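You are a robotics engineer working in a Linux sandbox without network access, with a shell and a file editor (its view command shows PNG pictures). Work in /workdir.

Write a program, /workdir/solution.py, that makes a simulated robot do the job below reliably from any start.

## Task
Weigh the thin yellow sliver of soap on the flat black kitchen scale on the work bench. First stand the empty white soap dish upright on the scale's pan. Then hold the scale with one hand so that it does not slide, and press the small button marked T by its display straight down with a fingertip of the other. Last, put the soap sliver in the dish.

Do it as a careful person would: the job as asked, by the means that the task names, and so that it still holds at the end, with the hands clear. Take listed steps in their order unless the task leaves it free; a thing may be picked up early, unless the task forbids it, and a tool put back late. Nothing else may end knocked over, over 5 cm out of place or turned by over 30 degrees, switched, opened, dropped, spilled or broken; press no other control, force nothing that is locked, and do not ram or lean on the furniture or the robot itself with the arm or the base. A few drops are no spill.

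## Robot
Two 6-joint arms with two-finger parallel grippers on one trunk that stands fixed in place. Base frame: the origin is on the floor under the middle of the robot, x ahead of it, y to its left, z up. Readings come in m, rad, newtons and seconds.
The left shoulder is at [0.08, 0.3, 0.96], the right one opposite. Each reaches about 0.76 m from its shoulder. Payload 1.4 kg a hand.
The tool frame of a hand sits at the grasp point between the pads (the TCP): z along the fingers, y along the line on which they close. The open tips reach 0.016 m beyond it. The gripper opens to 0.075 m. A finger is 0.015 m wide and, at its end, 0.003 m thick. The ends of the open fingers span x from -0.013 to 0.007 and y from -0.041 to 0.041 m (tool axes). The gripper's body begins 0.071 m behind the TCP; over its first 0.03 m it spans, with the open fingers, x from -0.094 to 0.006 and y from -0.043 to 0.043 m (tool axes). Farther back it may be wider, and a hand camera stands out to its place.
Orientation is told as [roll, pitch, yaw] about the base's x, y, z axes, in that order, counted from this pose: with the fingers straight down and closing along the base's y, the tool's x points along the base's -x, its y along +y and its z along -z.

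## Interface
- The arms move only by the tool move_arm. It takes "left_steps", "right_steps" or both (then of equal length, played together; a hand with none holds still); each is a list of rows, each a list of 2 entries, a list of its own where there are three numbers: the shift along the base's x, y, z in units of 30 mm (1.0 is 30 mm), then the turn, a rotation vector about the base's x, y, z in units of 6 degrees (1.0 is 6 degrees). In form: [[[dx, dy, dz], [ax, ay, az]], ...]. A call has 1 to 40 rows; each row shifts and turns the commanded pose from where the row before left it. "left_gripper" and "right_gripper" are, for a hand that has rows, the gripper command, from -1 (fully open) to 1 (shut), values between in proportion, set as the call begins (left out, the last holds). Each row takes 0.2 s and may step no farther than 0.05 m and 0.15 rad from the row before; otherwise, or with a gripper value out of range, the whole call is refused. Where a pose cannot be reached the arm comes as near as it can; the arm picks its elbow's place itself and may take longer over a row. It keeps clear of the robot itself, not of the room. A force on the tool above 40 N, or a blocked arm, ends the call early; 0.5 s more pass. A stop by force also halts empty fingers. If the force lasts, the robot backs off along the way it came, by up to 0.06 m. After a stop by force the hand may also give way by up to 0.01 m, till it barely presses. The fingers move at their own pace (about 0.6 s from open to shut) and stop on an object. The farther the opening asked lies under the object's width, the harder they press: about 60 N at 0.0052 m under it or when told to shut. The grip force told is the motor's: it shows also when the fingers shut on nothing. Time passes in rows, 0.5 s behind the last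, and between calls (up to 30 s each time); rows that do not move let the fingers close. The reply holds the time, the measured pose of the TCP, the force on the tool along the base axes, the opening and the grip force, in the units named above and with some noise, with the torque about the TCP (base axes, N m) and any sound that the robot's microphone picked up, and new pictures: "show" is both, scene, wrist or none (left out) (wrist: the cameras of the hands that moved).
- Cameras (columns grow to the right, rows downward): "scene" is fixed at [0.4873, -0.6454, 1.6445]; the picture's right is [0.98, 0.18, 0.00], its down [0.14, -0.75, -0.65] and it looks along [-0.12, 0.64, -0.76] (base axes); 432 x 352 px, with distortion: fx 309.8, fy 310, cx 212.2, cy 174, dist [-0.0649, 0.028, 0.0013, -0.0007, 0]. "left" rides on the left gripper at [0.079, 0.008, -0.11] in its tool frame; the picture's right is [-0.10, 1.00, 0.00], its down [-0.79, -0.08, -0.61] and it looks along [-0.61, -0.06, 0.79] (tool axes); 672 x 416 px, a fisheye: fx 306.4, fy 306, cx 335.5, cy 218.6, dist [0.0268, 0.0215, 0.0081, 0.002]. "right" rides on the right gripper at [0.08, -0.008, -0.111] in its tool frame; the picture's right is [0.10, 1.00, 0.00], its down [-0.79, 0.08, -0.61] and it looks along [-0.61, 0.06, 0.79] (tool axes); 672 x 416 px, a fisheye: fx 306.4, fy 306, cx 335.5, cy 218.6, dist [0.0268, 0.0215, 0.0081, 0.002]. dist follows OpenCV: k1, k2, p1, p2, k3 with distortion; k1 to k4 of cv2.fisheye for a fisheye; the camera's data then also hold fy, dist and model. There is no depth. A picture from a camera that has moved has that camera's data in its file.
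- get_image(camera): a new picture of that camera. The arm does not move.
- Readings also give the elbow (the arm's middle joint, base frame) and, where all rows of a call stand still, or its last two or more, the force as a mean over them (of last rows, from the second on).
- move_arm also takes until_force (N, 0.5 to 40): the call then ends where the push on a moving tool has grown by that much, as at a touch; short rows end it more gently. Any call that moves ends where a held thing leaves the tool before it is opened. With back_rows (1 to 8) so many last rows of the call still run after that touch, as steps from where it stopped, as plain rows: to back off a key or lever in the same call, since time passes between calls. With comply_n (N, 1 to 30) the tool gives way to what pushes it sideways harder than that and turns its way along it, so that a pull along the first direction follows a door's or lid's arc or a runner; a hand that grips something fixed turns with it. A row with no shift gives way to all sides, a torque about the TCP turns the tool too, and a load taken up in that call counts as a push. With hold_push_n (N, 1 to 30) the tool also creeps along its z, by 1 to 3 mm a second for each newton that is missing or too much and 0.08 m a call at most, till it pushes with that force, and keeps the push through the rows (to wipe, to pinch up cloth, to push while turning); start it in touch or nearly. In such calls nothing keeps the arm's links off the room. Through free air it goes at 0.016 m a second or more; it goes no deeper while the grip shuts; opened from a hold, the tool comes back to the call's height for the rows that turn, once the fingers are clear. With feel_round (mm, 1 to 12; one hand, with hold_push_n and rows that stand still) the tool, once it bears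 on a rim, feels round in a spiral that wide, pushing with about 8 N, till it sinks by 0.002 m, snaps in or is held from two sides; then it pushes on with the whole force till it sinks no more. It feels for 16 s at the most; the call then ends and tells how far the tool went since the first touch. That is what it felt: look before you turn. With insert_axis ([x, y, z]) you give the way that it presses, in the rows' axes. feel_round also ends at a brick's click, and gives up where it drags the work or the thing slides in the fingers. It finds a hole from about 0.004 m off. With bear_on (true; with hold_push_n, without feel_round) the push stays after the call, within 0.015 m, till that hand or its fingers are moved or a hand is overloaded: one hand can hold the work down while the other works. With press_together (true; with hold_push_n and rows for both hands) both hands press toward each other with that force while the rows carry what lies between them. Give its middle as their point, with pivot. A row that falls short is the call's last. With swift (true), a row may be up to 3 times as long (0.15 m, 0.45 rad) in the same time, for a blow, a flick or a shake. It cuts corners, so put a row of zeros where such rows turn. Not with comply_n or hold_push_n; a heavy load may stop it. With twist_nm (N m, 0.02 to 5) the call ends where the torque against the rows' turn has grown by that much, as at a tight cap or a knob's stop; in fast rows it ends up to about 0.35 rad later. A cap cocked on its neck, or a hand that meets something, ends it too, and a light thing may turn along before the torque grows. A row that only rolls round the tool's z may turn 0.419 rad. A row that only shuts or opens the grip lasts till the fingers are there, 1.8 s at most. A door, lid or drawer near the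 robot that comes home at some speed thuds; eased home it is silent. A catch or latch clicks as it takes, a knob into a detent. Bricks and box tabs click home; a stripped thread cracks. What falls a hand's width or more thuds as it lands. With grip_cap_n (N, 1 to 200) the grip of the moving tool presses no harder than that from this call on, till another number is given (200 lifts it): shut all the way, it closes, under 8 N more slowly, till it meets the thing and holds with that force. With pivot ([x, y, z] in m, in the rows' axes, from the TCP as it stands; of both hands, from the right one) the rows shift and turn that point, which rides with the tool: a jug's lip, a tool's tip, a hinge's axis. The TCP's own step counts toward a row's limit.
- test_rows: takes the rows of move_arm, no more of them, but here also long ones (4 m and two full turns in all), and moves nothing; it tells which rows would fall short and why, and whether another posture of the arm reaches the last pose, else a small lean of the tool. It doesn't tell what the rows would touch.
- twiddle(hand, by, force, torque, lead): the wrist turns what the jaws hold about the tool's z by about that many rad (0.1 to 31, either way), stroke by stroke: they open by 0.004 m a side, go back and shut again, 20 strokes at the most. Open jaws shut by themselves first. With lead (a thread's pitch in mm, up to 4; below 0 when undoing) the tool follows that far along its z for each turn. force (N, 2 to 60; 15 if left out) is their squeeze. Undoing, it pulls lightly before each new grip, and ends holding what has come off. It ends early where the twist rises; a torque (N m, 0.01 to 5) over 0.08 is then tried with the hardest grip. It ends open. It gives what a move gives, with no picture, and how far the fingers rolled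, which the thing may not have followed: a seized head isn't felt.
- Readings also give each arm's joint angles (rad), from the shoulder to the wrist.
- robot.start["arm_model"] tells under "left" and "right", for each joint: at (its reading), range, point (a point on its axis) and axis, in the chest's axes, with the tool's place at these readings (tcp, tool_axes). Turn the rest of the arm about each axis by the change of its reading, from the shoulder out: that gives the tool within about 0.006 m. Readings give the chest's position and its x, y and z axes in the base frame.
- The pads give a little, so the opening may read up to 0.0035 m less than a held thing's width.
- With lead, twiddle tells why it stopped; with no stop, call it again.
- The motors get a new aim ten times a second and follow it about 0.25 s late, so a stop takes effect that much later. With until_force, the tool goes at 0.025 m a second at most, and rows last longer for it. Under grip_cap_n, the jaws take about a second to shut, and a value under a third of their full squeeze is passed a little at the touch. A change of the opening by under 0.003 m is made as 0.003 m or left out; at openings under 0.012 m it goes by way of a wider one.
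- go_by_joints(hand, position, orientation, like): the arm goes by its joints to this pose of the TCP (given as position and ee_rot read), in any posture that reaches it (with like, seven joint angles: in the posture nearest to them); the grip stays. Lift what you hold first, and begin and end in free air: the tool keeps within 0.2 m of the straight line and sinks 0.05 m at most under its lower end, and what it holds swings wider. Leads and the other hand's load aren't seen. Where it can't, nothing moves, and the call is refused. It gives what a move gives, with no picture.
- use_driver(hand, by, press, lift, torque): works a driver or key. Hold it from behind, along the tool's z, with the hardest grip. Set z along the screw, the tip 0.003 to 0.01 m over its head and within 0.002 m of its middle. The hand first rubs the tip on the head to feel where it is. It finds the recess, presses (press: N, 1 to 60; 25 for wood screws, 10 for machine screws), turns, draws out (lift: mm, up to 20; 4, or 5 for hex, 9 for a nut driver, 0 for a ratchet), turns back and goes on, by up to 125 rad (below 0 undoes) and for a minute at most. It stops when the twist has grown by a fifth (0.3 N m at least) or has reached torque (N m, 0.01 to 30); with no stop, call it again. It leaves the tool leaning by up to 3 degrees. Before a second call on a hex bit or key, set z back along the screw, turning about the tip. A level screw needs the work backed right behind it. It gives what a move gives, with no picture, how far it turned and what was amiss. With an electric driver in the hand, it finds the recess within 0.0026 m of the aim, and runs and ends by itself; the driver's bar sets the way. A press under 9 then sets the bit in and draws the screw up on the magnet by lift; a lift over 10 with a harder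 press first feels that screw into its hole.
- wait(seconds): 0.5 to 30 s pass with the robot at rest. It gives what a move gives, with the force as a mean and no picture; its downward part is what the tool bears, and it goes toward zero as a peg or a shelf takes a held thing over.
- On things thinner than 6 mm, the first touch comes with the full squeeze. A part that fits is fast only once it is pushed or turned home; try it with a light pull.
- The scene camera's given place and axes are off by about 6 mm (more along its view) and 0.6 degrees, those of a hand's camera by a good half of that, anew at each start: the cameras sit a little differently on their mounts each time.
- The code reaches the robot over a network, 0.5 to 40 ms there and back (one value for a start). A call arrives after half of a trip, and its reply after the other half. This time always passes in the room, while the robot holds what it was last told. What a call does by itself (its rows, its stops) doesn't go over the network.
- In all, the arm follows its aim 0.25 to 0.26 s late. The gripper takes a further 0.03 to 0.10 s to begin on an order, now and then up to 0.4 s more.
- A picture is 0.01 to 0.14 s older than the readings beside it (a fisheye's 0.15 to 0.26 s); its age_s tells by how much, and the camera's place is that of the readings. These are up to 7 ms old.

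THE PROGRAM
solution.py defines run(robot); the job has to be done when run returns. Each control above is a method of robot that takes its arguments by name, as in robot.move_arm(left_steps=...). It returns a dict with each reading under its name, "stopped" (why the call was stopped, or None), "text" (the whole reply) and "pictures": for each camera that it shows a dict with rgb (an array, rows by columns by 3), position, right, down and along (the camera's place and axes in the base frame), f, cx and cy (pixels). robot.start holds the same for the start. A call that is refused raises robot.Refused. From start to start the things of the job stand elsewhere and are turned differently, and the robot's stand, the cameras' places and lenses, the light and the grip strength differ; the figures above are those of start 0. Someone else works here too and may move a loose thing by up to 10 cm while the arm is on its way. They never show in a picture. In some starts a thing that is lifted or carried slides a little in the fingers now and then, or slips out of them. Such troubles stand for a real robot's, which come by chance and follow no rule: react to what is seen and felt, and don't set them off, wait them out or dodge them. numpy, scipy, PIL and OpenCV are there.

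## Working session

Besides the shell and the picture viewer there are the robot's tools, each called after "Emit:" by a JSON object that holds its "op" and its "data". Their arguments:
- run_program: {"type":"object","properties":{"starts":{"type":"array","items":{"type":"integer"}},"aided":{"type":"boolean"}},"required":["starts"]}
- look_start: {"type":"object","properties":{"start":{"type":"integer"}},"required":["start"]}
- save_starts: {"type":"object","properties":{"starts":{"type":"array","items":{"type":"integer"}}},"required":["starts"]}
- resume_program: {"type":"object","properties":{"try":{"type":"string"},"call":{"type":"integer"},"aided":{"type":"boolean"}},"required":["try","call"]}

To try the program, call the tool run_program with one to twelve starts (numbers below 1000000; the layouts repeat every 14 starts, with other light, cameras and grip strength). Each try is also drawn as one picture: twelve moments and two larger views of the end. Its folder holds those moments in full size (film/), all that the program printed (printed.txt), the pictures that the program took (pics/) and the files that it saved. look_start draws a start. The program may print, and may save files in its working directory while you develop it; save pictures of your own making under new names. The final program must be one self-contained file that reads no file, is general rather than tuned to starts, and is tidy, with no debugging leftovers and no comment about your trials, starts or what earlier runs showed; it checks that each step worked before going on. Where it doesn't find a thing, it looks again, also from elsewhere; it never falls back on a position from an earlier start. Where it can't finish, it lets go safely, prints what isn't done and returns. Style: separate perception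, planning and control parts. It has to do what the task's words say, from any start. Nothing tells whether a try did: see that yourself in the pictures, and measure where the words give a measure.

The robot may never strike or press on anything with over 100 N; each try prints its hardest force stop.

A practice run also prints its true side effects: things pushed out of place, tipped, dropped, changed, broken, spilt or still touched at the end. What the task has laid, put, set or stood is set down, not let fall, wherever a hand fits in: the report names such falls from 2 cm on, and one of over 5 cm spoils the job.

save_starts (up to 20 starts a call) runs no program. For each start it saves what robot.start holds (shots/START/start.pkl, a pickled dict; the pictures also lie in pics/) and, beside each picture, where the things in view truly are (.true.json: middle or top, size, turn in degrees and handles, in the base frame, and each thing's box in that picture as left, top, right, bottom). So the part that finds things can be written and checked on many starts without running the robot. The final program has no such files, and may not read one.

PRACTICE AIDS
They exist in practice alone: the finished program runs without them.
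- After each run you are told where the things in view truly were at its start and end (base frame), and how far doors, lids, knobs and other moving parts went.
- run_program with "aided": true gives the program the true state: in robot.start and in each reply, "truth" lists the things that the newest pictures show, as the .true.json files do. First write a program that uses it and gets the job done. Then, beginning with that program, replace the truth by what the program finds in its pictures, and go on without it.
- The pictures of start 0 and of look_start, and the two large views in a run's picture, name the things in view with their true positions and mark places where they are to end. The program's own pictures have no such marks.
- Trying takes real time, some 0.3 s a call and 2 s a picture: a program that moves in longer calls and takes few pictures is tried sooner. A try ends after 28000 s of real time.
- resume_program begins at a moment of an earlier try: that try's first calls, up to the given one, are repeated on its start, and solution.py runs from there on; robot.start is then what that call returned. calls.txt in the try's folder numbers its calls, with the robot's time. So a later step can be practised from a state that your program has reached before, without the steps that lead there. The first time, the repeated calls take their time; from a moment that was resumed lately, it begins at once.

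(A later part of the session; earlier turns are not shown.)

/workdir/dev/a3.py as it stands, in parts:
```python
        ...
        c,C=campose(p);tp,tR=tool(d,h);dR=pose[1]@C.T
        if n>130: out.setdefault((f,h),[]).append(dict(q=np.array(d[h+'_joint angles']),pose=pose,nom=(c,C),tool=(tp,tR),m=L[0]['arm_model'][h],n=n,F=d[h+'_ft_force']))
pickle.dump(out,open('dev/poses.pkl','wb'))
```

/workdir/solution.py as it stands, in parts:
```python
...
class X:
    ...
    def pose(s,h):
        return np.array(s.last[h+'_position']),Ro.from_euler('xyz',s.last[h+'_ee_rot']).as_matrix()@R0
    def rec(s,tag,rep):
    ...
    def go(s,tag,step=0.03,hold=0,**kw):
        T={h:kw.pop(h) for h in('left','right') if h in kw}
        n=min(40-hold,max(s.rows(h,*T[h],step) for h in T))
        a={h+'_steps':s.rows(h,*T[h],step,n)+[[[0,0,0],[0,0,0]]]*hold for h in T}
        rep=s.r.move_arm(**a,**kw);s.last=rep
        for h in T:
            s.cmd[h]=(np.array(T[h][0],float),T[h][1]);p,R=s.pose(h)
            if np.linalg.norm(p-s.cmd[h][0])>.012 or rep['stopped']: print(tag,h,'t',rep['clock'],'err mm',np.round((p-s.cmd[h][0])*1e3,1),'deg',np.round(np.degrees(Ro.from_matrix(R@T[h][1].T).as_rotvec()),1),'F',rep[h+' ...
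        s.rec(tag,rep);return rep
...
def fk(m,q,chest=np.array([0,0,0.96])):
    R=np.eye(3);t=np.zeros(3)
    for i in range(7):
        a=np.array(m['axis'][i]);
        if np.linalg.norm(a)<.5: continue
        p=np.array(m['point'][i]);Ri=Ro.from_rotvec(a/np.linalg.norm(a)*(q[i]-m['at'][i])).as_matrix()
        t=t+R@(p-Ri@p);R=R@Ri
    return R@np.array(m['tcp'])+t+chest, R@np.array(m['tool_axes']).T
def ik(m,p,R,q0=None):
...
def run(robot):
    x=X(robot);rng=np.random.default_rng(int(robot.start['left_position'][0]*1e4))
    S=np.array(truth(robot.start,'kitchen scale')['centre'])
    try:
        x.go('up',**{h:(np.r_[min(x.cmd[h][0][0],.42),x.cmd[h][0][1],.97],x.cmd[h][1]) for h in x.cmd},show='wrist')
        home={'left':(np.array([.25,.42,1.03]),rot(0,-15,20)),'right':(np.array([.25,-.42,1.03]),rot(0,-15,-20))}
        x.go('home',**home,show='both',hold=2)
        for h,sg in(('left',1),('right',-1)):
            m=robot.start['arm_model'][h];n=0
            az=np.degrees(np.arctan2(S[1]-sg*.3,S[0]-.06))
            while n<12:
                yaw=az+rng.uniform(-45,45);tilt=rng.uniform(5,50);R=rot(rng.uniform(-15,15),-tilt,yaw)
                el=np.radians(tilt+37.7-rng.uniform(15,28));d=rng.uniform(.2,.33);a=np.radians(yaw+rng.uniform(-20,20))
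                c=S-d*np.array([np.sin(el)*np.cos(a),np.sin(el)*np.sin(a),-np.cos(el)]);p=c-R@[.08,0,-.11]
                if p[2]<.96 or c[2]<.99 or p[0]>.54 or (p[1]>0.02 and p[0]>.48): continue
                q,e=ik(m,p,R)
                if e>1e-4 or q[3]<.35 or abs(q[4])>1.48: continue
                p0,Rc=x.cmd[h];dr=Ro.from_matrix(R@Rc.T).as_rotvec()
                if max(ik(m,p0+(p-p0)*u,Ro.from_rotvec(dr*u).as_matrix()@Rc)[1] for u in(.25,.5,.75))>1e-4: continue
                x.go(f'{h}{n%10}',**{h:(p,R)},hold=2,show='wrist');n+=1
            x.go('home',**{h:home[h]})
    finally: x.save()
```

View /workdir/dev/w.png

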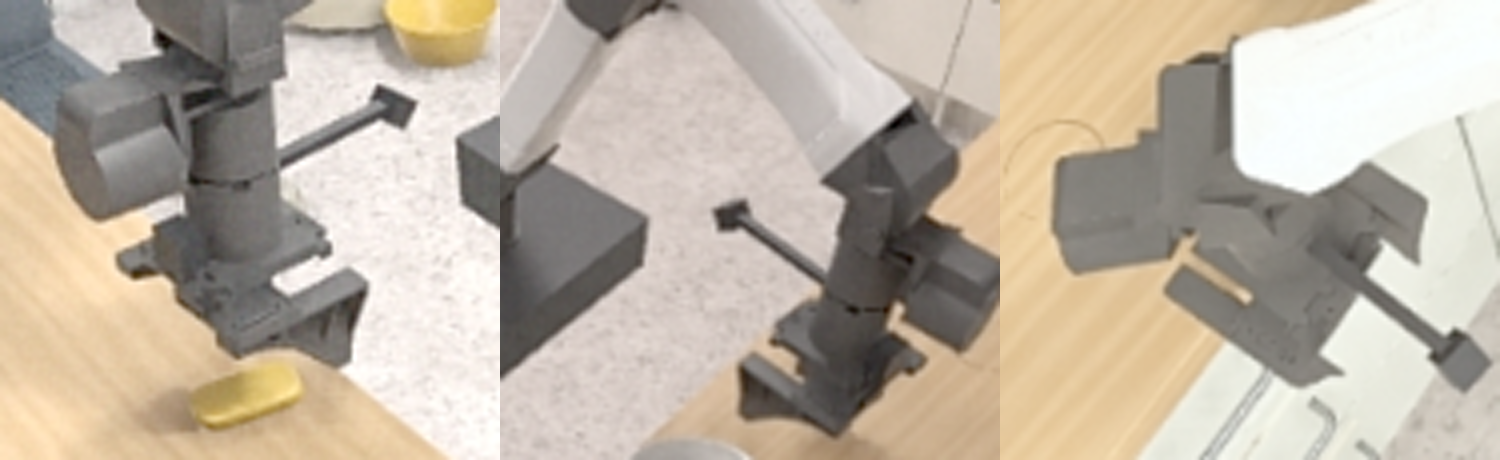

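```bash
mkdir -p /workdir/dev/parts; cd /workdir/dev/parts; cat > p1_geometry.py <<'E'
"""Weigh a soap sliver: dish onto the scale, hold the scale and press T, soap into the dish.

Parts: geometry, perception, planning, control, and the job that strings them together.
Lengths are in metres, angles in radians, poses are 4 x 4 matrices in the base frame.
"""
from dataclasses import dataclass

import cv2
import numpy as np
from scipy.ndimage import map_coordinates
from scipy.spatial.transform import Rotation

# ======================================================================================
# Geometry: poses, the arms and the shapes of the things
# ======================================================================================

HANDS = ("left", "right")
UP = np.array([0.0, 0.0, 1.0])
FINGERS_DOWN = np.diag([-1.0, 1.0, -1.0])
FULL_OPENING = 0.075


def turn(vector):
    """Rotation matrices of one or many rotation vectors."""
    vector = np.asarray(vector, float)
    angle = np.linalg.norm(vector, axis=-1)[..., None, None] + 1e-12
    skew = np.cross(np.eye(3), vector[..., None, :]) / angle
    return np.eye(3) + np.sin(angle) * skew + (1 - np.cos(angle)) * skew @ skew


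def turn_vector(matrix):
    """Rotation vectors of one or many rotation matrices."""
    return Rotation.from_matrix(matrix.reshape(-1, 3, 3)).as_rotvec().reshape(matrix.shape[:-1])


def pose(position=(0, 0, 0), rotation=np.eye(3)):
    position = np.asarray(position, float)
    result = np.zeros(np.broadcast_shapes(position.shape[:-1], rotation.shape[:-2]) + (4, 4))
    result[..., :3, :3], result[..., :3, 3], result[..., 3, 3] = rotation, position, 1
    return result


def twist(six):
    """The pose of a shift followed by a rotation vector."""
    return pose(six[:3], turn(six[3:]))


def upright(x, y, z, yaw):
    return pose((x, y, z), turn(UP * yaw))


def inverse(frame):
    return np.linalg.inv(frame)


def place(frame, points):
    """Points given in one or many frames, expressed in the frames' parent."""
    points = np.asarray(points, float)
    if points.ndim == 1:
        return frame[..., :3, :3] @ points + frame[..., :3, 3]
    return points @ np.swapaxes(frame[..., :3, :3], -1, -2) + frame[..., None, :3, 3]


def shifted(frame, shift):
    return pose(shift) @ frame


def unit(vectors):
    return vectors / (np.linalg.norm(vectors, axis=-1, keepdims=True) + 1e-12)


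def wrap(angle, period=2 * np.pi):
    return (angle + period / 2) % period - period / 2


def yaw_of(frame):
    return np.arctan2(frame[..., 1, 0], frame[..., 0, 0])


def tilt_of(frame):
    return np.arccos(np.clip(frame[..., 2, 2], -1, 1))


class Chain:
    """Kinematics of one arm, from the robot's own arm model."""

    def __init__(self, start, hand):
        model = start["arm_model"][hand]
        self.used = [i for i, axis in enumerate(model["axis"]) if np.linalg.norm(axis) > 0.5]
        chest = pose(start["chest position"], np.array(start["chest axes"]).T)
        self.axes = unit(np.array(model["axis"])[self.used]) @ chest[:3, :3].T
        self.points = place(chest, np.array(model["point"])[self.used])
        self.rest = np.array(model["at"])[self.used]
        self.low, self.high = np.array(model["range"])[self.used].T
        self.rest_tool = chest @ pose(model["tcp"], np.array(model["tool_axes"]).T)
        self.shoulder = self.points[0]

    def links(self, joints):
        """The tool's pose and each joint's point and axis, for one or many postures."""
        rotations = turn(self.axes * (joints - self.rest)[..., None])
        steps = pose(self.points - (rotations @ self.points[..., None])[..., 0], rotations)
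        frame, points, axes = np.eye(4), [], []
        for i in range(len(self.used)):
            frame = frame @ steps[..., i, :, :]
            points.append(place(frame, self.points[i]))
            axes.append(frame[..., :3, :3] @ self.axes[i])
        return frame @ self.rest_tool, np.stack(points, -2), np.stack(axes, -2)

    def tool(self, joints):
        return self.links(joints)[0]

    def bearing(self, point):
        """The direction from the shoulder to a point, seen from above."""
        return np.arctan2(point[..., 1] - self.shoulder[1], point[..., 0] - self.shoulder[0])

    def solve(self, goals):
        """Elbow-up joint angles for one or many tool poses, and their slack to the nearest limit.

        The slack is negative where the pose is out of reach.
        """
        joints = np.broadcast_to(self.rest, goals.shape[:-2] + self.rest.shape).copy()
        swing = self.bearing(goals[..., :3, 3]) - self.bearing(self.rest_tool[:3, 3])
        joints[..., 0] += swing * self.axes[0, 2]
        for _ in range(18):
            tool, points, axes = self.links(joints)
            miss = np.concatenate([
                goals[..., :3, 3] - tool[..., :3, 3],
                0.2 * turn_vector(goals[..., :3, :3] @ np.swapaxes(tool[..., :3, :3], -1, -2))], -1)
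            rates = np.concatenate([np.cross(axes, tool[..., None, :3, 3] - points), 0.2 * axes], -1)
            normal = rates @ np.swapaxes(rates, -1, -2) + 2e-5 * np.eye(6)
            step = np.linalg.solve(normal, rates @ miss[..., None])[..., 0]
            step /= np.maximum(1, np.abs(step).max(-1, keepdims=True) / 0.4)
            joints = np.clip(joints + step, self.low, self.high)
        slack = np.minimum(joints - self.low, self.high - joints)
        slack[..., 2] *= 0.3  # a nearly straight elbow leaves hardly any reach
        error = np.linalg.norm(miss, axis=-1)
        return joints, np.where(error < 3e-4, slack.min(-1), -error)


@dataclass
class Reading:
    """What the motors of one arm tell."""
    tool: np.ndarray
    joints: np.ndarray
    opening: float
    force: np.ndarray

    @classmethod
    def of(cls, reply, hand, chain):
        rotation = Rotation.from_euler("xyz", reply[hand + "_ee_rot"]).as_matrix() @ FINGERS_DOWN
        return cls(pose(reply[hand + "_position"], rotation),
                   np.array(reply[hand + "_joint angles"])[chain.used],
                   reply[hand + "_opening"], np.array(reply[hand + "_ft_force"]))


def finger_corners(opening, side):
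    """Corners of the convex tip and of the convex root of one finger, in the tool frame."""
    tip = [(0.006, 0, 0.016), (0.006, 0.003, 0.016), (-0.006, 0, 0.016), (-0.006, 0.003, 0.016)]
    waist = [(0.006, 0, -0.014), (0.006, 0.009, -0.014), (-0.031, 0, -0.014), (-0.031, 0.008, -0.014)]
    root = [(0.006, 0, -0.071), (0.006, 0.025, -0.071), (0.006, 0.025, -0.054),
            (-0.066, 0, -0.071), (-0.066, 0.020, -0.071)]
    return [(np.array(part) + (0, opening / 2, 0)) * (1, side, 1) for part in (tip + waist, waist + root)]


def box_corners(x, y, z):
    return np.array([(a, b, c) for a in x for b in y for c in z])


PALM_CORNERS = box_corners((-0.094, 0.008), (-0.056, 0.056), (-0.10, -0.063))


def rounded_ring(half_x, half_y, radius, count):
    """Evenly spread points of a rounded rectangle, and their outward normals."""
    angles = np.concatenate([np.linspace(0, np.pi / 2, 16) + k * np.pi / 2 for k in range(4)] + [[0]])
    signs = np.repeat([(1, 1), (-1, 1), (-1, -1), (1, -1), (1, 1)], [16, 16, 16, 16, 1], 0)
    normals = np.c_[np.cos(angles), np.sin(angles)]
    points = signs * (half_x - radius, half_y - radius) + radius * normals
    run = np.r_[0, np.cumsum(np.linalg.norm(np.diff(points, axis=0), axis=1))]
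    marks = (np.arange(count) + 0.5) / count * run[-1]

    def spread(values):
        return np.c_[np.interp(marks, run, values[:, 0]), np.interp(marks, run, values[:, 1]), 0 * marks]

    return spread(points), unit(spread(normals))


def ellipse_points(half_x, half_y, normals):
    """The points of an ellipse at which it has the given outward normals."""
    scaled = normals * (half_x, half_y, 0)
    return scaled * (half_x, half_y, 0) / np.linalg.norm(scaled, axis=-1, keepdims=True)


def compass(count):
    angles = np.arange(count) * 2 * np.pi / count
    return np.c_[np.cos(angles), np.sin(angles), 0 * angles]


class Scale:
    """Origin under its middle, x pointing away from the display."""
    name = "scale"
    period = 2 * np.pi
    half = (0.110, 0.085)
    height = 0.018
    pan = np.array([0.018, 0.0, height])
    button = np.array([-0.086, -0.055, height + 0.003])
    display = np.array([-0.0865, 0.0, height])
    display_half = (0.0125, 0.031)
    edge, normals = rounded_ring(*half, 0.020, 140)
    rings = np.array([edge + UP * 0.013, edge + UP * height])


class Dish:
    """Origin under its middle, x along its length."""
    name = "dish"
    period = np.pi
    half = (0.058, 0.045)
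    height = 0.047
    wall = 0.004
    floor = 0.005
    normals = compass(72)
    rings = np.array([ellipse_points(0.041, 0.031, normals) + UP * 0.002,
                      ellipse_points(0.053, 0.041, normals) + UP * 0.016,
                      ellipse_points(*half, normals) + UP * 0.0445,
                      ellipse_points(0.057, 0.044, normals) + UP * 0.0465])


class Soap:
    """Origin under its middle, x along its length."""
    name = "soap"
    period = np.pi
    half = (0.035, 0.020)
    height = 0.012
    edge, normals = rounded_ring(*half, 0.013, 56)
    rings = np.array([edge - 0.003 * normals, edge + UP * 0.003, edge + UP * 0.009,
                      edge - 0.003 * normals + UP * height])


E
cat > p2_perception.py <<'E'
# ======================================================================================
# Perception: pictures, outlines, and one joint estimate of things, cameras and arms
# ======================================================================================

WARM, WHITE, YELLOW, LIGHT, DARK = range(5)
EDGE_STEP = np.array([0.10, 0.10, 0.08, 0.07, 0.15])  # least step across an edge, by colour map


class Picture:
    """One picture with its lens, and colour maps that are scaled by the bench's wood."""

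    def __init__(self, camera, data, readings):
        self.camera, self.readings = camera, readings
        self.focal = np.array([data["f"], data.get("fy", data["f"])])
        self.centre = np.array([data["cx"], data["cy"]])
        self.dist = np.r_[data.get("dist", []), np.zeros(5)]
        self.fisheye = data.get("model") == "fisheye"
        axes = np.array([data["right"], data["down"], data["along"]]).T
        self.told_pose = pose(data["position"], Rotation.from_matrix(axes).as_matrix())
        self.rgb = np.asarray(data["rgb"])
        smooth = cv2.GaussianBlur(self.rgb.astype(np.float32), (0, 0), 0.7) + 2
        red, green, blue = np.moveaxis(smooth / self._wood_colour(smooth), -1, 0)
        light = (red + green + blue) / 3
        self.maps = np.array([0.6 * blue - red, blue - red, green - blue, light, -light])
        self.redness, self.yellowness = np.log(red / green), np.log(green / blue)
        self.hidden = self._lens_border()

    @staticmethod
    def _wood_colour(smooth):
        colours = smooth[::3, ::3].reshape(-1, 3)
        red, yellow = np.log(colours[:, 0] / colours[:, 1]), np.log(colours[:, 1] / colours[:, 2])
        wood = (red > 0.12) & (red < 0.45) & (yellow > 0.2) & (yellow < 0.65) & (colours[:, 0] > 70)
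        if wood.sum() < 100:
            return np.percentile(colours[:, 1], 70) * np.float32([1.24, 1.0, 0.7])
        return np.median(colours[wood], 0)

    def _lens_border(self):
        rows, columns = np.indices(self.rgb.shape[:2])
        radius = np.hypot(columns - self.centre[0], rows - self.centre[1])
        return self.fisheye & (radius > 0.52 * self.rgb.shape[1])

    def project(self, points):
        """Pixels of points that are given in the camera's frame."""
        k, flat, depth = self.dist, points[..., :2], points[..., 2:]
        if self.fisheye:
            radius = np.linalg.norm(flat, axis=-1, keepdims=True) + 1e-12
            angle = np.minimum(np.arctan2(radius, depth), 1.6)
            square = angle ** 2
            bent = flat / radius * angle * (1 + square * (k[0] + square * (k[1] + square * (k[2] + square * k[3]))))
        else:
            flat = np.clip(flat / np.maximum(depth, 1e-3), -2, 2)
            square = (flat ** 2).sum(-1, keepdims=True)
            bent = flat * (1 + square * (k[0] + square * (k[1] + square * k[4])))
            bent += 2 * flat.prod(-1, keepdims=True) * k[[2, 3]] + (square + 2 * flat ** 2) * k[[3, 2]]
        return bent * self.focal + self.centre

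    def region(self, hulls, margin=0):
        """The pixels covered by convex bodies whose corners are given in the camera's frame."""
        mask = np.zeros(self.rgb.shape[:2], np.uint8)
        for corners in hulls:
            ahead = corners[corners[:, 2] > 0.01]
            if len(ahead) < 3:
                continue
            rim = ahead[cv2.convexHull((ahead[:, :2] / ahead[:, 2:]).astype(np.float32), returnPoints=False)[:, 0]]
            share = np.linspace(0, 1, 6, endpoint=False)[:, None]
            line = (rim[:, None] * (1 - share) + np.roll(rim, -1, 0)[:, None] * share).reshape(-1, 3)
            cv2.fillPoly(mask, [np.round(self.project(line)).astype(np.int32)], 1)
        return cv2.dilate(mask, np.ones((2 * margin + 1,) * 2, np.uint8)) > 0

    def shows(self, pixels, hidden=None):
        """Whether pixels lie inside the picture and are not covered."""
        hidden = self.hidden if hidden is None else hidden
        height, width = hidden.shape
        columns, rows = np.moveaxis(np.round(pixels).astype(int), -1, 0)
        inside = (columns > 1) & (columns < width - 2) & (rows > 1) & (rows < height - 2)
        return inside & ~hidden[rows.clip(0, height - 1), columns.clip(0, width - 1)]

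    def likeness(self, thing):
        """Per pixel, from -1 to 1: how well its colour suits the thing."""
        def ramp(values, low, high):
            return np.clip((values - low) / (high - low), 0, 1)

        grey = ramp(-self.redness - self.yellowness, 0.22, 0.38) * ramp(self.redness + self.yellowness, -0.95, -0.75)
        light = self.maps[LIGHT]
        if thing is Scale:
            fit = grey * (1 - 0.25 * ramp(light, 0.6, 0.9))
        elif thing is Dish:
            fit = grey * ramp(light, 0.42, 0.62)
        else:
            fit = ramp(self.yellowness, 0.08, 0.32) * ramp(-self.redness, -0.22, -0.12) * ramp(light, 0.25, 0.4)
        return (2 * fit - 1).astype(np.float32)


@dataclass
class Outline:
    """Points along a shape's edges; the named colour map is higher on their inner side."""
    points: np.ndarray
    along: np.ndarray
    outward: np.ndarray
    maps: np.ndarray

    @classmethod
    def of(cls, points, outward, colour, along=None):
        along = np.cross(UP, outward) if along is None else along
        return cls(points, along, outward, np.full(len(points), colour))

    def __add__(self, other):
        return Outline(*(np.concatenate(pair) for pair in zip(vars(self).values(), vars(other).values())))

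    def __getitem__(self, chosen):
        return Outline(*(values[chosen] for values in vars(self).values()))


def silhouette(thing, eye, colour):
    """The outline of a thing's convex hull as seen from a point in its frame."""
    along, points = np.cross(UP, thing.normals), thing.rings[-1]
    for _ in range(2):
        outward = unit(np.cross(along, eye - points)) * np.sign(eye[2] - points[:, 2:])
        level = (thing.rings * outward).sum(-1).argmax(0)
        points = thing.rings[level, np.arange(len(level))]
    return Outline.of(points, outward, colour, along)


def scale_outline(eye):
    points, outward = rounded_ring(*Scale.display_half, 0.0005, 44)
    return silhouette(Scale, eye, WARM) + Outline.of(points + Scale.display, outward, LIGHT)


def dish_outline(eye):
    outer = silhouette(Dish, eye, WHITE)
    lip = ellipse_points(*np.subtract(Dish.half, Dish.wall - 0.001), Dish.normals) + UP * (Dish.height - 0.0005)
    near = (unit(eye - lip) * Dish.normals).sum(1) > 0.15
    return outer[outer.points[:, 2] > 0.04] + Outline.of(lip, -Dish.normals, LIGHT)[near]


def soap_outline(eye):
    return silhouette(Soap, eye, YELLOW)


def open_fingers_outline(_eye):
    """The edges that the tips of the fully open fingers show to their own camera."""
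    edge = np.array([(5, 9, -11.3), (5, 7.2, -4.8), (5, 6, 2.2), (5, 5, 7.9), (5, 4, 13.3), (5, 2.8, 17.2),
                     (5, 1.4, 17.2), (3.7, 0, 15.6), (-4.2, 0, 15.7), (-7.4, 0, 13.1), (-17.8, 0, 2)]) / 1000
    edge[:, 1] += FULL_OPENING / 2
    spans = np.repeat([0, 1, 2, 3, 5, 7, 8, 9], [3, 3, 3, 3, 5, 4, 2, 5])
    share = np.concatenate([(np.arange(n) + 0.5) / n for n in (3, 3, 3, 3, 5, 4, 2, 5)])[:, None]
    along = unit(edge[spans + 1] - edge[spans])
    points = edge[spans] * (1 - share) + edge[spans + 1] * share
    outward = np.where(spans[:, None] < 5, (0, 1, 0), np.where(spans[:, None] > 5, (0, -1, 0), (1, 0, 1)))
    mirror = (1, -1, 1)
    return Outline.of(points, outward, DARK, along) + Outline.of(points * mirror, outward * mirror, DARK, along * mirror)


OUTLINES = {Scale: scale_outline, Dish: dish_outline, Soap: soap_outline}


class Track:
    """One shape in one picture: `placing` turns the unknowns into its pose in the camera's frame."""

    def __init__(self, picture, outline, placing, unknowns, hidden=None):
        self.picture, self.make_outline, self.placing, self.unknowns = picture, outline, placing, unknowns
        self.hidden = picture.hidden if hidden is None else hidden
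        self.visible = self.support = 0.0

    def measure(self, values, reach):
        """Find the picture's edges within `reach` pixels: their offsets, and how these follow the unknowns."""
        frame = self.placing(values)
        outline = self.make_outline(inverse(frame)[:3, 3])

        def pixels(at, offset=0.0):
            return self.picture.project(place(at, outline.points + 0.0005 * offset))

        here = pixels(frame)
        normals = unit(pixels(frame, outline.along) - here)[:, ::-1] * (1, -1)
        normals *= np.sign(((pixels(frame, outline.outward) - here) * normals).sum(1))[:, None]
        marks = np.arange(-reach - 1.5, reach + 1.6, 0.25)
        line = here[:, None] + marks[:, None] * normals[:, None]
        layer = np.broadcast_to(outline.maps[:, None], line.shape[:2])
        profile = map_coordinates(self.picture.maps, [layer, line[..., 1], line[..., 0]], order=1, mode="nearest")
        clear = self.picture.shows(line, self.hidden)
        steps = (profile[:, :-12] - profile[:, 12:] + profile[:, 4:-8] - profile[:, 8:-4]) / 1.3
        steps *= clear[:, :-12] & clear[:, 12:]
        marks = marks[6:-6]
        best = (steps * (1 - 0.3 * (marks / reach) ** 2)).argmax(1)
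        seen = self.picture.shows(here, self.hidden)
        found = seen & (steps[np.arange(len(best)), best] > EDGE_STEP[outline.maps]) & (np.abs(marks[best]) < reach - 0.3)
        offsets = marks[best][found]
        self.visible = seen.mean()
        self.support = (np.abs(offsets) < 1.6).sum() / max(seen.sum(), 1)
        slopes = np.zeros((found.sum(), len(values)))
        for i in self.unknowns:
            nudged = values.copy()
            nudged[i] += 1e-5
            slopes[:, i] = ((pixels(self.placing(nudged)) - here) * normals).sum(1)[found] / 1e-5
        return offsets, slopes


def fit_edges(tracks, prior, covariance, reach):
    """The unknowns, and their covariance, at which the tracks' outlines lie on the pictures' edges."""
    values, knowledge = prior.copy(), np.linalg.inv(covariance)
    for width in np.r_[np.geomspace(reach, 3.5, 6), 3.5, 3.5]:
        offsets, slopes = (np.concatenate(part) for part in zip(*(track.measure(values, width) for track in tracks)))
        step = np.zeros(len(values))
        for spread in np.array([2, 1, 1]) * max(width / 5, 0.8):
            weights = 1 / (1 + ((offsets - slopes @ step) / spread) ** 2) / max(1.5, width / 2) ** 2
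            total = knowledge + slopes.T @ (slopes * weights[:, None])
            step = np.linalg.solve(total, slopes.T @ (weights * offsets) + knowledge @ (prior - values))
        values += step
    return values, np.linalg.inv(total)


def search_from_above(picture, camera, thing, level, low, high, hidden, count=1):
    """The best matches (score, x, y, yaw) of a thing that stands at height `level` between two corners."""
    step = 0.004 if thing is Scale else 0.002
    pad = int((np.hypot(*thing.half) + 0.03) / step)
    height = level + (0.042 if thing is Dish else 0.7 * thing.height)
    xs, ys = (np.arange(a - pad * step, b + (pad + 1) * step, step) for a, b in zip(low, high))
    grid = np.stack(np.broadcast_arrays(xs[None], ys[:, None], height), -1)
    pixels = picture.project(place(inverse(camera), grid)).astype(np.float32)
    evidence = cv2.remap(picture.likeness(thing), pixels, None, cv2.INTER_LINEAR) * picture.shows(pixels, hidden)
    ray = np.r_[np.add(low, high) / 2, height] - camera[:3, 3]
    body = (thing.rings[2:] if thing is Dish else thing.rings).reshape(-1, 3)
    yaws = np.arange(0, np.pi, np.radians(5 if thing is Scale else 10))
    band = cv2.getStructuringElement(cv2.MORPH_ELLIPSE, (9, 9))
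    scores = []
    for yaw in yaws:
        points = place(upright(0, 0, level - height, yaw), body)
        shadow = (points - ray * points[:, 2:] / min(ray[2], -0.03))[:, :2] / step + pad
        inside = np.zeros((2 * pad + 1,) * 2, np.uint8)
        cv2.fillConvexPoly(inside, cv2.convexHull(np.round(shadow).astype(np.int32)), 1)
        around = cv2.dilate(inside, band) - inside
        template = (inside / inside.sum() - around / around.sum()) / 2
        scores.append(cv2.matchTemplate(evidence.astype(np.float32), template.astype(np.float32), cv2.TM_CCORR))
    scores, matches = np.array(scores), []
    xs, ys = xs[pad:-pad], ys[pad:-pad]
    for _ in range(count):
        k, row, column = np.unravel_index(scores.argmax(), scores.shape)
        matches.append((scores[k, row, column], xs[column], ys[row], yaws[k]))
        scores[:, np.hypot(xs[None] - xs[column], ys[:, None] - ys[row]) < thing.half[0] * 1.5] = -1
    return matches


class World:
    """One Gaussian estimate of the joints' offsets, the cameras' mounts, the bench and the things."""

    ARM = {"left": np.arange(0, 6), "right": np.arange(6, 12)}
    MOUNT = {"left": np.arange(12, 18), "right": np.arange(18, 24), "scene": np.arange(24, 30)}
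    BENCH = 30
    THING = {Scale: np.arange(31, 34), Dish: np.arange(34, 37), Soap: np.arange(37, 40)}
    SIZE = 40
    ZONE = (0.24, -0.58), (0.74, 0.58)

    def __init__(self, chains, pictures, bench_height):
        self.chains = chains
        self.mounts = {hand: inverse(pictures[hand].readings[hand].tool) @ pictures[hand].told_pose for hand in HANDS}
        self.values = np.zeros(self.SIZE)
        self.values[self.BENCH] = bench_height
        arm, mount = [0.02, 0.02, 0.02, 0.04, 0.03, 0.035], [0.004, 0.004, 0.006] + [0.006] * 3
        scene = [0.006, 0.006, 0.010] + [0.010] * 3
        self.covariance = np.diag(np.square(arm * 2 + mount * 2 + scene + [0.008] + [1.0] * 9))
        self.level = {}  # height above the bench of each thing whose place is known

    # ---- where things are

    @property
    def bench(self):
        return self.values[self.BENCH]

    def knows(self, thing):
        return thing in self.level

    def pose_of(self, thing):
        x, y, yaw = self.values[self.THING[thing]]
        return upright(x, y, self.bench + self.level[thing], yaw)

    def assume(self, thing, frame, level, spread):
        """Take a thing to stand at about this pose, whatever was known of it."""
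        index = self.THING[thing]
        self.values[index] = frame[0, 3], frame[1, 3], yaw_of(frame)
        self.covariance[index, :] = self.covariance[:, index] = 0
        self.covariance[index, index] = np.square([spread, spread, spread / thing.half[1]])
        self.level[thing] = level

    def forget(self, thing):
        self.level.pop(thing, None)

    def tool(self, hand, reading, values=None):
        """Where a hand truly is at this reading."""
        offsets = (self.values if values is None else values)[self.ARM[hand]]
        true, told = self.chains[hand].tool(np.array([reading.joints + offsets, reading.joints]))
        return true @ inverse(told) @ reading.tool

    def mount(self, hand, values=None):
        return self.mounts[hand] @ twist((self.values if values is None else values)[self.MOUNT[hand]])

    def camera(self, picture, values=None):
        values, name = self.values if values is None else values, picture.camera
        if name == "scene":
            return picture.told_pose @ twist(values[self.MOUNT[name]])
        return self.tool(name, picture.readings[name], values) @ self.mount(name, values)

    def camera_unknowns(self, picture):
        return np.r_[self.MOUNT[picture.camera], self.ARM.get(picture.camera, [])].astype(int)

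    # ---- what hides what

    def cover(self, picture, thing=None):
        """The pixels in which the robot, or the dish, may stand in front of a thing."""
        to_camera, mask = inverse(self.camera(picture)), picture.hidden.copy()
        cube = box_corners(*[(-1, 1)] * 3)
        for hand, reading in picture.readings.items():
            frame = to_camera @ self.tool(hand, reading)
            parts = finger_corners(reading.opening, 1) + finger_corners(reading.opening, -1) + [PALM_CORNERS]
            hulls = [place(frame, part) for part in parts]
            if hand == picture.camera:
                hulls.append(place(frame, box_corners((-0.094, 0.008), (-0.07, 0.07), (-0.07, -0.11))))
            else:
                joints = place(to_camera, self.chains[hand].links(reading.joints)[1])
                line = [joints[1], joints[2], joints[3], joints[4], place(frame, (-0.044, 0, -0.10))]
                hulls += [np.vstack([a + 0.032 * cube, b + 0.032 * cube]) for a, b in zip(line, line[1:])]
                hulls.append(np.vstack([place(frame, (0.085, 0, -0.117)) + 0.012 * cube, line[-1] + 0.005 * cube]))
            mask |= picture.region(hulls, 4 if hand == picture.camera else 1)
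        if thing is Scale and self.knows(Dish):
            mask |= picture.region([place(to_camera @ self.pose_of(Dish), Dish.rings.reshape(-1, 3))], 3)
        return mask

    # ---- learning from pictures

    def calibrate_mount(self, picture):
        """Fix a hand camera's place by its own open fingers; tells whether they were seen well."""
        hand = picture.camera
        track = Track(picture, open_fingers_outline, lambda values: inverse(self.mount(hand, values)), self.MOUNT[hand])
        values, covariance = fit_edges([track], self.values, self.covariance, 22)
        if track.support < 0.8:
            return False
        self.values, self.covariance = values, covariance
        return True

    def candidates(self, picture, thing, level, near=None, radius=0.13, count=1):
        low, high = self.ZONE if near is None else (near[:2] - radius, near[:2] + radius)
        matches = search_from_above(picture, self.camera(picture), thing, self.bench + level, low, high,
                                    self.cover(picture, thing), count)
        return [(score, np.array([x, y, self._facing(thing, yaw)])) for score, x, y, yaw in matches]

    def _facing(self, thing, yaw):
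        """Of the two directions of a thing's length, the one known so far or else the one away from the robot."""
        known = self.values[self.THING[thing][2]] if self.knows(thing) else 0.0
        return known + wrap(yaw - known, np.pi)

    def fit(self, picture, thing, guess, level):
        """Fit a thing's outline afresh, starting from a guess; nothing is stored yet."""
        fresh, shake = np.arange(3) + self.SIZE, np.arange(3, 9) + self.SIZE
        wobble = [1e-4] * 6 if picture.camera == "scene" else [0.0012] * 3 + [0.003] * 3
        covariance = np.diag(np.square(np.r_[np.zeros(self.SIZE), 0.04, 0.04, 0.6, wobble]))
        covariance[:self.SIZE, :self.SIZE] = self.covariance

        def placing(values):
            x, y, yaw = values[fresh]
            camera = self.camera(picture, values) @ twist(values[shake])
            return inverse(camera) @ upright(x, y, values[self.BENCH] + level, yaw)

        track = Track(picture, OUTLINES[thing], placing, np.r_[self.camera_unknowns(picture), self.BENCH, fresh, shake],
                      self.cover(picture, thing))
        reach = 6 if picture.camera == "scene" else 20 if thing is Scale else 12
        return Sighting(thing, level, track, *fit_edges([track], np.r_[self.values, guess, np.zeros(6)], covariance, reach))

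    def accept(self, sighting):
        """Store a sighting; tells how far the thing is from where it was, or 0 where it has stayed."""
        thing, values, covariance = sighting.thing, sighting.values, sighting.covariance
        old, fresh, moved = self.THING[thing], np.arange(3) + self.SIZE, np.inf
        if self.level.get(thing) == sighting.level:
            link = np.zeros((3, len(values)))
            link[:, old], link[:, fresh] = np.eye(3), -np.eye(3)
            gap = link @ values
            gap[2] = wrap(gap[2], thing.period)
            spread = link @ covariance @ link.T + np.diag(np.square([0.0012, 0.0012, 0.001 / thing.half[1]]))
            moved = np.hypot(*gap[:2])
            if gap @ np.linalg.solve(spread, gap) < 16:
                gain = covariance @ link.T @ np.linalg.inv(spread)
                values, covariance, moved = values - gain @ gap, covariance - gain @ link @ covariance, 0.0
        keep = np.arange(self.SIZE)
        keep[old] = fresh
        self.values, self.covariance = values[keep], covariance[np.ix_(keep, keep)]
        self.level[thing] = sighting.level
        return moved

    def sight(self, picture, thing, level=0.0, near=None, radius=0.13):
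        """The best convincing sighting of a thing, around a point or anywhere on the bench, or None."""
        for score, guess in self.candidates(picture, thing, level, near, radius, 2):
            if score > 0.25:
                sighting = self.fit(picture, thing, guess, level)
                sighting.score = score
                if sighting.convincing:
                    return sighting
        return None


@dataclass
class Sighting:
    thing: type
    level: float
    track: Track
    values: np.ndarray
    covariance: np.ndarray

    @property
    def convincing(self):
        return self.track.visible > 0.45 and self.track.support > 0.55


E
cd /workdir; cat > dev/build.sh <<'E'
#!/bin/bash
cd /workdir/dev/parts; cat "$@" > /workdir/solution.py
E
chmod +x dev/build.sh
cat > dev/lib.py <<'E'
import glob,pickle,json,sys,time,types
src=''.join(open(f).read() for f in sorted(glob.glob('/workdir/dev/parts/p[1-5]_*.py')))
open('/tmp/sol_all.py','w').write(src);sys.path.insert(0,'/tmp')
from sol_all import *
np.set_printoptions(linewidth=220,suppress=True,precision=1)
NAME={Scale:'kitchen scale',Dish:'soap dish',Soap:'soap sliver'}
def tru(rep,thing):
    for t in rep.get('truth',[]):
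        if t['name']==NAME[thing] and 'centre' in t: return np.array([*t['centre'][:2],np.radians(t['yaw']+(90 if thing is Scale else 0))])
def shot(s):
    d=pickle.load(open(f'/workdir/shots/{s}/start.pkl','rb'));d['truth']=json.load(open(f'/workdir/shots/{s}/pics/000_scene.true.json'))['things'];return d
def pics(d,ch):
    rd={h:Reading.of(d,h,ch[h]) for h in HANDS};return {c:Picture(c,p,rd) for c,p in d['pictures'].items()}
def mkworld(d):
    ch={h:Chain(d,h) for h in HANDS};P=pics(d,ch);return ch,P,World(ch,P,.86)
def draw(track,values,im,col=(255,0,0),k=1):
    fr=track.placing(values);o=track.make_outline(inverse(fr)[:3,3]);px=track.picture.project(place(fr,o.points))
    for u,v in zip(px,track.picture.shows(px,track.hidden)): cv2.circle(im,tuple(np.round((u+.5)*k-.5).astype(int)),0 if k==1 else 1,col if v else (0,0,255),-1)
def mosaic(ims,n,path='/workdir/dev/w.png'):
    h=max(i.shape[0] for i in ims);w=max(i.shape[1] for i in ims)
    ims=[np.pad(i,((0,h-i.shape[0]),(0,w-i.shape[1]),(0,0))) for i in ims]
    while len(ims)%n: ims.append(ims[0]*0)
    cv2.imwrite(path,np.vstack([np.hstack(ims[i:i+n]) for i in range(0,len(ims),n)])[...,::-1])
def err(v,t,thing): return np.r_[(v[:2]-t[:2])*1e3,np.degrees(wrap(v[2]-t[2],thing.period))]
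E
cat > dev/t1.py <<'E'
from lib import *
for s in range(20):
    d=shot(s);ch,P,W=mkworld(d);t0=time.time();out=[]
    ok=[W.calibrate_mount(P[h]) for h in HANDS]
    for th in(Scale,Dish,Soap):
        c=W.candidates(P['scene'],th,0,count=2);g=W.sight(P['scene'],th)
        if g: W.accept(g)
        out.append(f"{th.name} {c[0][0]:.2f}/{c[1][0]:.2f} "+(f"v{g.track.visible:.2f} s{g.track.support:.2f} {err(W.values[W.THING[th]],tru(d,th),th)}" if g else f"NONE {err(c[0][1],tru(d,th),th)}"))
    print(s,ok,' | '.join(out),round(time.time()-t0,1))
E
cd dev; python3 t1.py
```

```text
0 [True, True] scale 0.83/0.36 v1.00 s0.91 [ 3.9 -5.5  0.2] | dish 0.69/0.65 v1.00 s0.85 [ 2.2 -0.6  5.3] | soap 0.87/0.25 v1.00 s1.00 [ 2.  -7.2  0.2] 0.8
1 [True, True] scale 0.83/0.30 v1.00 s0.63 [0.3 1.8 0.8] | dish 0.57/0.44 v1.00 s0.62 [-1.7  2.4 -7.8] | soap 0.83/0.24 v1.00 s1.00 [ 1.9 -3.1  1.2] 0.6
2 [True, True] scale 0.65/0.34 v0.98 s0.69 [-2.1  9.4 -0.2] | dish 0.84/0.40 v1.00 s0.82 [-4.2 14.6 -2.8] | soap 0.25/0.25 NONE [-201.  805.    0.] 0.6
3 [True, True] scale 0.84/0.26 v1.00 s0.98 [ -3.2 -18.1  -0.5] | dish 0.46/0.45 NONE [ 291. -521.   35.] | soap 0.61/0.25 v0.75 s1.00 [ -5.9 -25.6   1.1] 0.7
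4 [True, True] scale 0.75/0.31 v1.00 s0.83 [ 0.2  0.  -0.3] | dish 0.87/0.47 v1.00 s0.86 [-1.6  3.4 -5.3] | soap 0.75/0.24 v1.00 s1.00 [-1.8 -1.   0.1] 0.6
5 [True, True] scale 0.77/0.26 v1.00 s0.91 [-12.5 -10.4  -0.2] | dish 0.68/0.50 v0.76 s0.69 [-10.5  -9.1   0.3] | soap 0.69/0.25 v1.00 s1.00 [-13.8 -16.9  -1. ] 0.8
6 [True, True] scale 0.83/0.31 v1.00 s1.00 [ 10.8 -13.4   0.1] | dish 0.70/0.53 v1.00 s0.99 [10.5 -9.8 -3.4] | soap 0.72/0.30 v1.00 s1.00 [ 11.1 -17.3   0.3] 0.7
7 [True, True] scale 0.78/0.30 v1.00 s0.76 [ 0.6 -5.9  0.6] | dish 0.63/0.54 v1.00 s0.62 [-6.4 -1.6 12. ] | soap 0.80/0.26 v1.00 s1.00 [ 1.8 -7.2  0.9] 0.6
8 [True, True] scale 0.84/0.37 v1.00 s0.86 [0.4 2.1 0.1] | dish 0.81/0.52 v1.00 s0.86 [-3.3  5.1  4.7] | soap 0.63/0.24 v1.00 s1.00 [-0.1  1.1 -0.3] 0.6
9 [True, True] scale 0.86/0.34 v1.00 s0.91 [-16.3 -14.5   0.1] | dish 0.77/0.39 v1.00 s0.85 [-14.4 -12.7  -4.2] | soap 0.58/0.23 v0.55 s1.00 [-18.8 -19.6  -1.7] 0.6
10 [True, True] scale 0.83/0.22 v1.00 s0.90 [-1.9 -9.4  0.9] | dish 0.71/0.39 v1.00 s0.84 [-5.6 -9.1  3.6] | soap 0.75/0.25 v1.00 s1.00 [ -1.2 -12.6   1.3] 0.6
11 [True, True] scale 0.68/0.31 v1.00 s0.95 [-5.5 18.3  0.3] | dish 0.58/0.56 v0.61 s0.61 [ 202.9 -560.9   85.1] | soap 0.52/0.25 v1.00 s0.95 [-4.4 15.6  1.1] 0.6
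12 [True, True] scale 0.86/0.35 v1.00 s0.95 [-11.2  -3.5  -0.4] | dish 0.67/0.62 v0.86 s0.65 [-13.6   2.3   4.9] | soap 0.32/0.26 v1.00 s0.96 [-11.   -5.2   1. ] 0.7
13 [True, True] scale 0.89/0.33 v1.00 s0.93 [ -0.3 -15.4  -0.4] | dish 0.76/0.38 v1.00 s0.80 [  0.5 -12.3  -4. ] | soap 0.75/0.23 v0.98 s1.00 [ -3.9 -19.5  -0. ] 0.6
14 [True, True] scale 0.86/0.36 v1.00 s0.88 [ 2.5  1.  -0.2] | dish 0.64/0.62 v1.00 s0.85 [0.9 9.1 6.8] | soap 0.87/0.26 v1.00 s1.00 [-0.9 -2.   0.3] 0.6
15 [True, True] scale 0.89/0.27 v1.00 s0.94 [1.5 5.8 0.7] | dish 0.63/0.42 v1.00 s0.73 [-1.4  5.5 -6.6] | soap 0.84/0.23 v1.00 s1.00 [2.8 1.4 1.1] 0.6
16 [True, True] scale 0.76/0.20 v1.00 s0.75 [-11.1  -6.   -0.5] | dish 0.88/0.37 v1.00 s0.86 [-10.9  -4.8  -2.8] | soap 0.26/0.22 NONE [ -3.  11. -90.] 0.6
17 [True, True] scale 0.81/0.40 v1.00 s0.83 [ 1.7 -9.7 -0.5] | dish 0.73/0.42 v1.00 s0.66 [ 0.3 -6.   1.5] | soap 0.29/0.24 NONE [  0.  -2. -51.] 0.6
18 [True, True] scale 0.83/0.32 v1.00 s0.77 [-4.8 -8.   0.8] | dish 0.83/0.50 v1.00 s0.82 [-9.8 -8.7  3.3] | soap 0.80/0.24 v1.00 s1.00 [ -5.2 -11.9  -0.1] 0.6
19 [True, True] scale 0.77/0.25 v1.00 s0.93 [ -1.7 -10.2  -0.3] | dish 0.50/0.44 NONE [ 227. -563.   56.] | soap 0.65/0.25 v1.00 s1.00 [ -1.5 -17.4  -1.4] 0.6
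```

```bash
cd /workdir/dev; cat > t2.py <<'E'
from lib import *
ims={Dish:[],Soap:[],Scale:[]};E={Dish:[],Soap:[],Scale:[]}
for f in sorted(glob.glob('../runs/004_*/log.pkl')):
    L=pickle.load(open(f,'rb'));ch,P,W=mkworld(L[0]);[W.calibrate_mount(P[h]) for h in HANDS]
    for d in L[2:]:
        if not d.get('pictures'): continue
        P=pics(d,ch)
        for c,p in P.items():
            if d['tag']=='home' and c!='scene': continue
            for th in(Scale,Dish,Soap):
                if c!='scene' and not p.shows(p.project(place(inverse(W.camera(p)),W.pose_of(th)[:3,3])),p.hidden): continue
                g=W.sight(p,th,near=W.pose_of(th)[:3,3] if W.knows(th) else None,radius=.1)
                if g is None: continue
                dist=np.linalg.norm(g.track.placing(g.values)[:3,3])
                if c!='scene' and dist>.42: continue
                im=cv2.resize(p.rgb,None,fx=3,fy=3,interpolation=cv2.INTER_CUBIC);draw(g.track,g.values,im,k=3);u=(p.project(g.track.placing(g.values)[:3,3]+0)*3).astype(int)
                im=np.pad(im,((200,200),(200,200),(0,0)))[u[1]+50:u[1]+370,u[0]+40:u[0]+360]
                mv=W.accept(g);E[th].append((g.score,g.track.visible,g.track.support,mv*1e3 if mv<9 else 0))
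                if mv and mv<9: print(f[8:19],d['tag'],c,th.name,'moved',round(mv*1e3,1),round(g.track.visible,2),round(g.track.support,2),round(dist,2))
                if im.shape[:2]==(320,320): ims[th].append(im)
    T={th:tru(L[0],th) for th in E}
    print(f[8:19],[err(W.values[W.THING[th]],T[th],th) for th in E],'bench',round(W.bench,4),np.degrees(W.values[:12]),W.values[12:15]*1e3,W.values[18:21]*1e3)
for th in E: print(th.name,len(E[th]),np.round(np.percentile(np.array(E[th]),[5,50],axis=0)*100))
mosaic([ims[Dish][i] for i in np.linspace(0,len(ims[Dish])-1,12).astype(int)]+[ims[Soap][i] for i in np.linspace(0,len(ims[Soap])-1,6).astype(int)],6)
E
time python3 t2.py
```

```text
004_start13 right0 right scale moved 39.4 0.73 0.55 0.25
004_start13 right1 right scale moved 31.3 0.49 0.99 0.33
004_start13 right1 right dish moved 69.0 1.0 0.63 0.4
004_start13 right3 right scale moved 14.4 0.93 0.58 0.31
004_start13 right7 right dish moved 25.4 1.0 0.57 0.32
004_start13 right0 right scale moved 16.4 0.55 0.92 0.26
004_start13 right1 right scale moved 17.5 0.57 0.71 0.23
004_start13 [array([64.8, -0.4, -3.8]), array([ -3.9, -13.5,  -7. ]), array([-21.3,  -1.2,  -8.4])] bench 0.8578 [ 0.2 -0.   1.1  0.2 -0.3  1.2  1.9 -1.9  1.4 -0.6  3.7  4.4] [-1.2  1.3 -6.6] [ 0.5  0.1 -0. ]
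004_start14 right1 right dish moved 42.5 1.0 0.66 0.38
004_start14 right2 right dish moved 39.6 1.0 0.84 0.41
004_start14 [array([-1. , -3.8, -0.2]), array([-5.5, -9.6,  0.8]), array([-1.8, -5.1, -0.8])] bench 0.8577 [-0.3 -0.   1.   0.4 -0.5  2.2 -1.1  0.4  0.2  2.1 -0.5 -0.1] [-0.6 -5.3 -2.7] [-0.5 -1.4  4.5]
004_start4/ left0 left dish moved 31.9 1.0 0.63 0.28
004_start4/ left2 left soap moved 84.4 0.71 0.75 0.42
004_start4/ left4 left dish moved 24.6 1.0 0.57 0.33
004_start4/ left5 left dish moved 28.2 1.0 0.57 0.31
004_start4/ left6 left soap moved 50.2 1.0 0.55 0.38
004_start4/ left7 left soap moved 58.4 1.0 0.93 0.31
004_start4/ left8 left dish moved 15.1 1.0 0.56 0.28
004_start4/ left9 left dish moved 24.8 1.0 0.58 0.35
004_start4/ left9 left soap moved 23.1 1.0 0.57 0.38
004_start4/ left1 left soap moved 27.8 1.0 0.95 0.32
004_start4/ right0 right scale moved 28.6 0.93 0.79 0.3
004_start4/ right1 right dish moved 50.6 0.77 0.74 0.36
004_start4/ [array([-15.1,   5.6,  -0.4]), array([ 16.2, -27.7,  -5.1]), array([-12.3,   6.7,   0.2])] bench 0.8597 [ 1.1  0.7  0.4 -0.7  2.9  3.5 -0.2  0.6  0.1  3.4 -1.5 -1. ] [ 0.   3.6 -1.9] [ 5.  -1.1 -4.9]
004_start7/ [array([4. , 3.5, 0.8]), array([10.3, -4.4,  0.9]), array([8.4, 3.1, 0.2])] bench 0.855 [-1.8 -0.   1.7 -0.8 -2.3 -0.2  0.1 -0.   0.7 -2.2 -0.6 -0.7] [ 4.4 -0.6  4. ] [ 1.2 -0.3  2.6]
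004_start8/ [array([ 1.9, -6.8, -1.9]), array([ -0.5, -10.9,  -2.1]), array([ 2.2, -8.3, -1. ])] bench 0.8562 [-0.2 -0.2  1.5 -1.5 -1.9  0.6 -1.3  0.6  0.3  1.5 -0.6 -1. ] [-0.6 -0.5 -3.8] [ 2.7  2.  -3.6]
dish 45 [[ 49.  65.  57.   0.]
 [ 59. 100.  82.   0.]]
soap 56 [[ 49.  54.  71.   0.]
 [ 85. 100. 100.   0.]]
scale 105 [[68. 58. 76.  0.]
 [84. 95. 97.  0.]]
real	0m40.034s
user	0m34.981s
sys	0m2.740s
```

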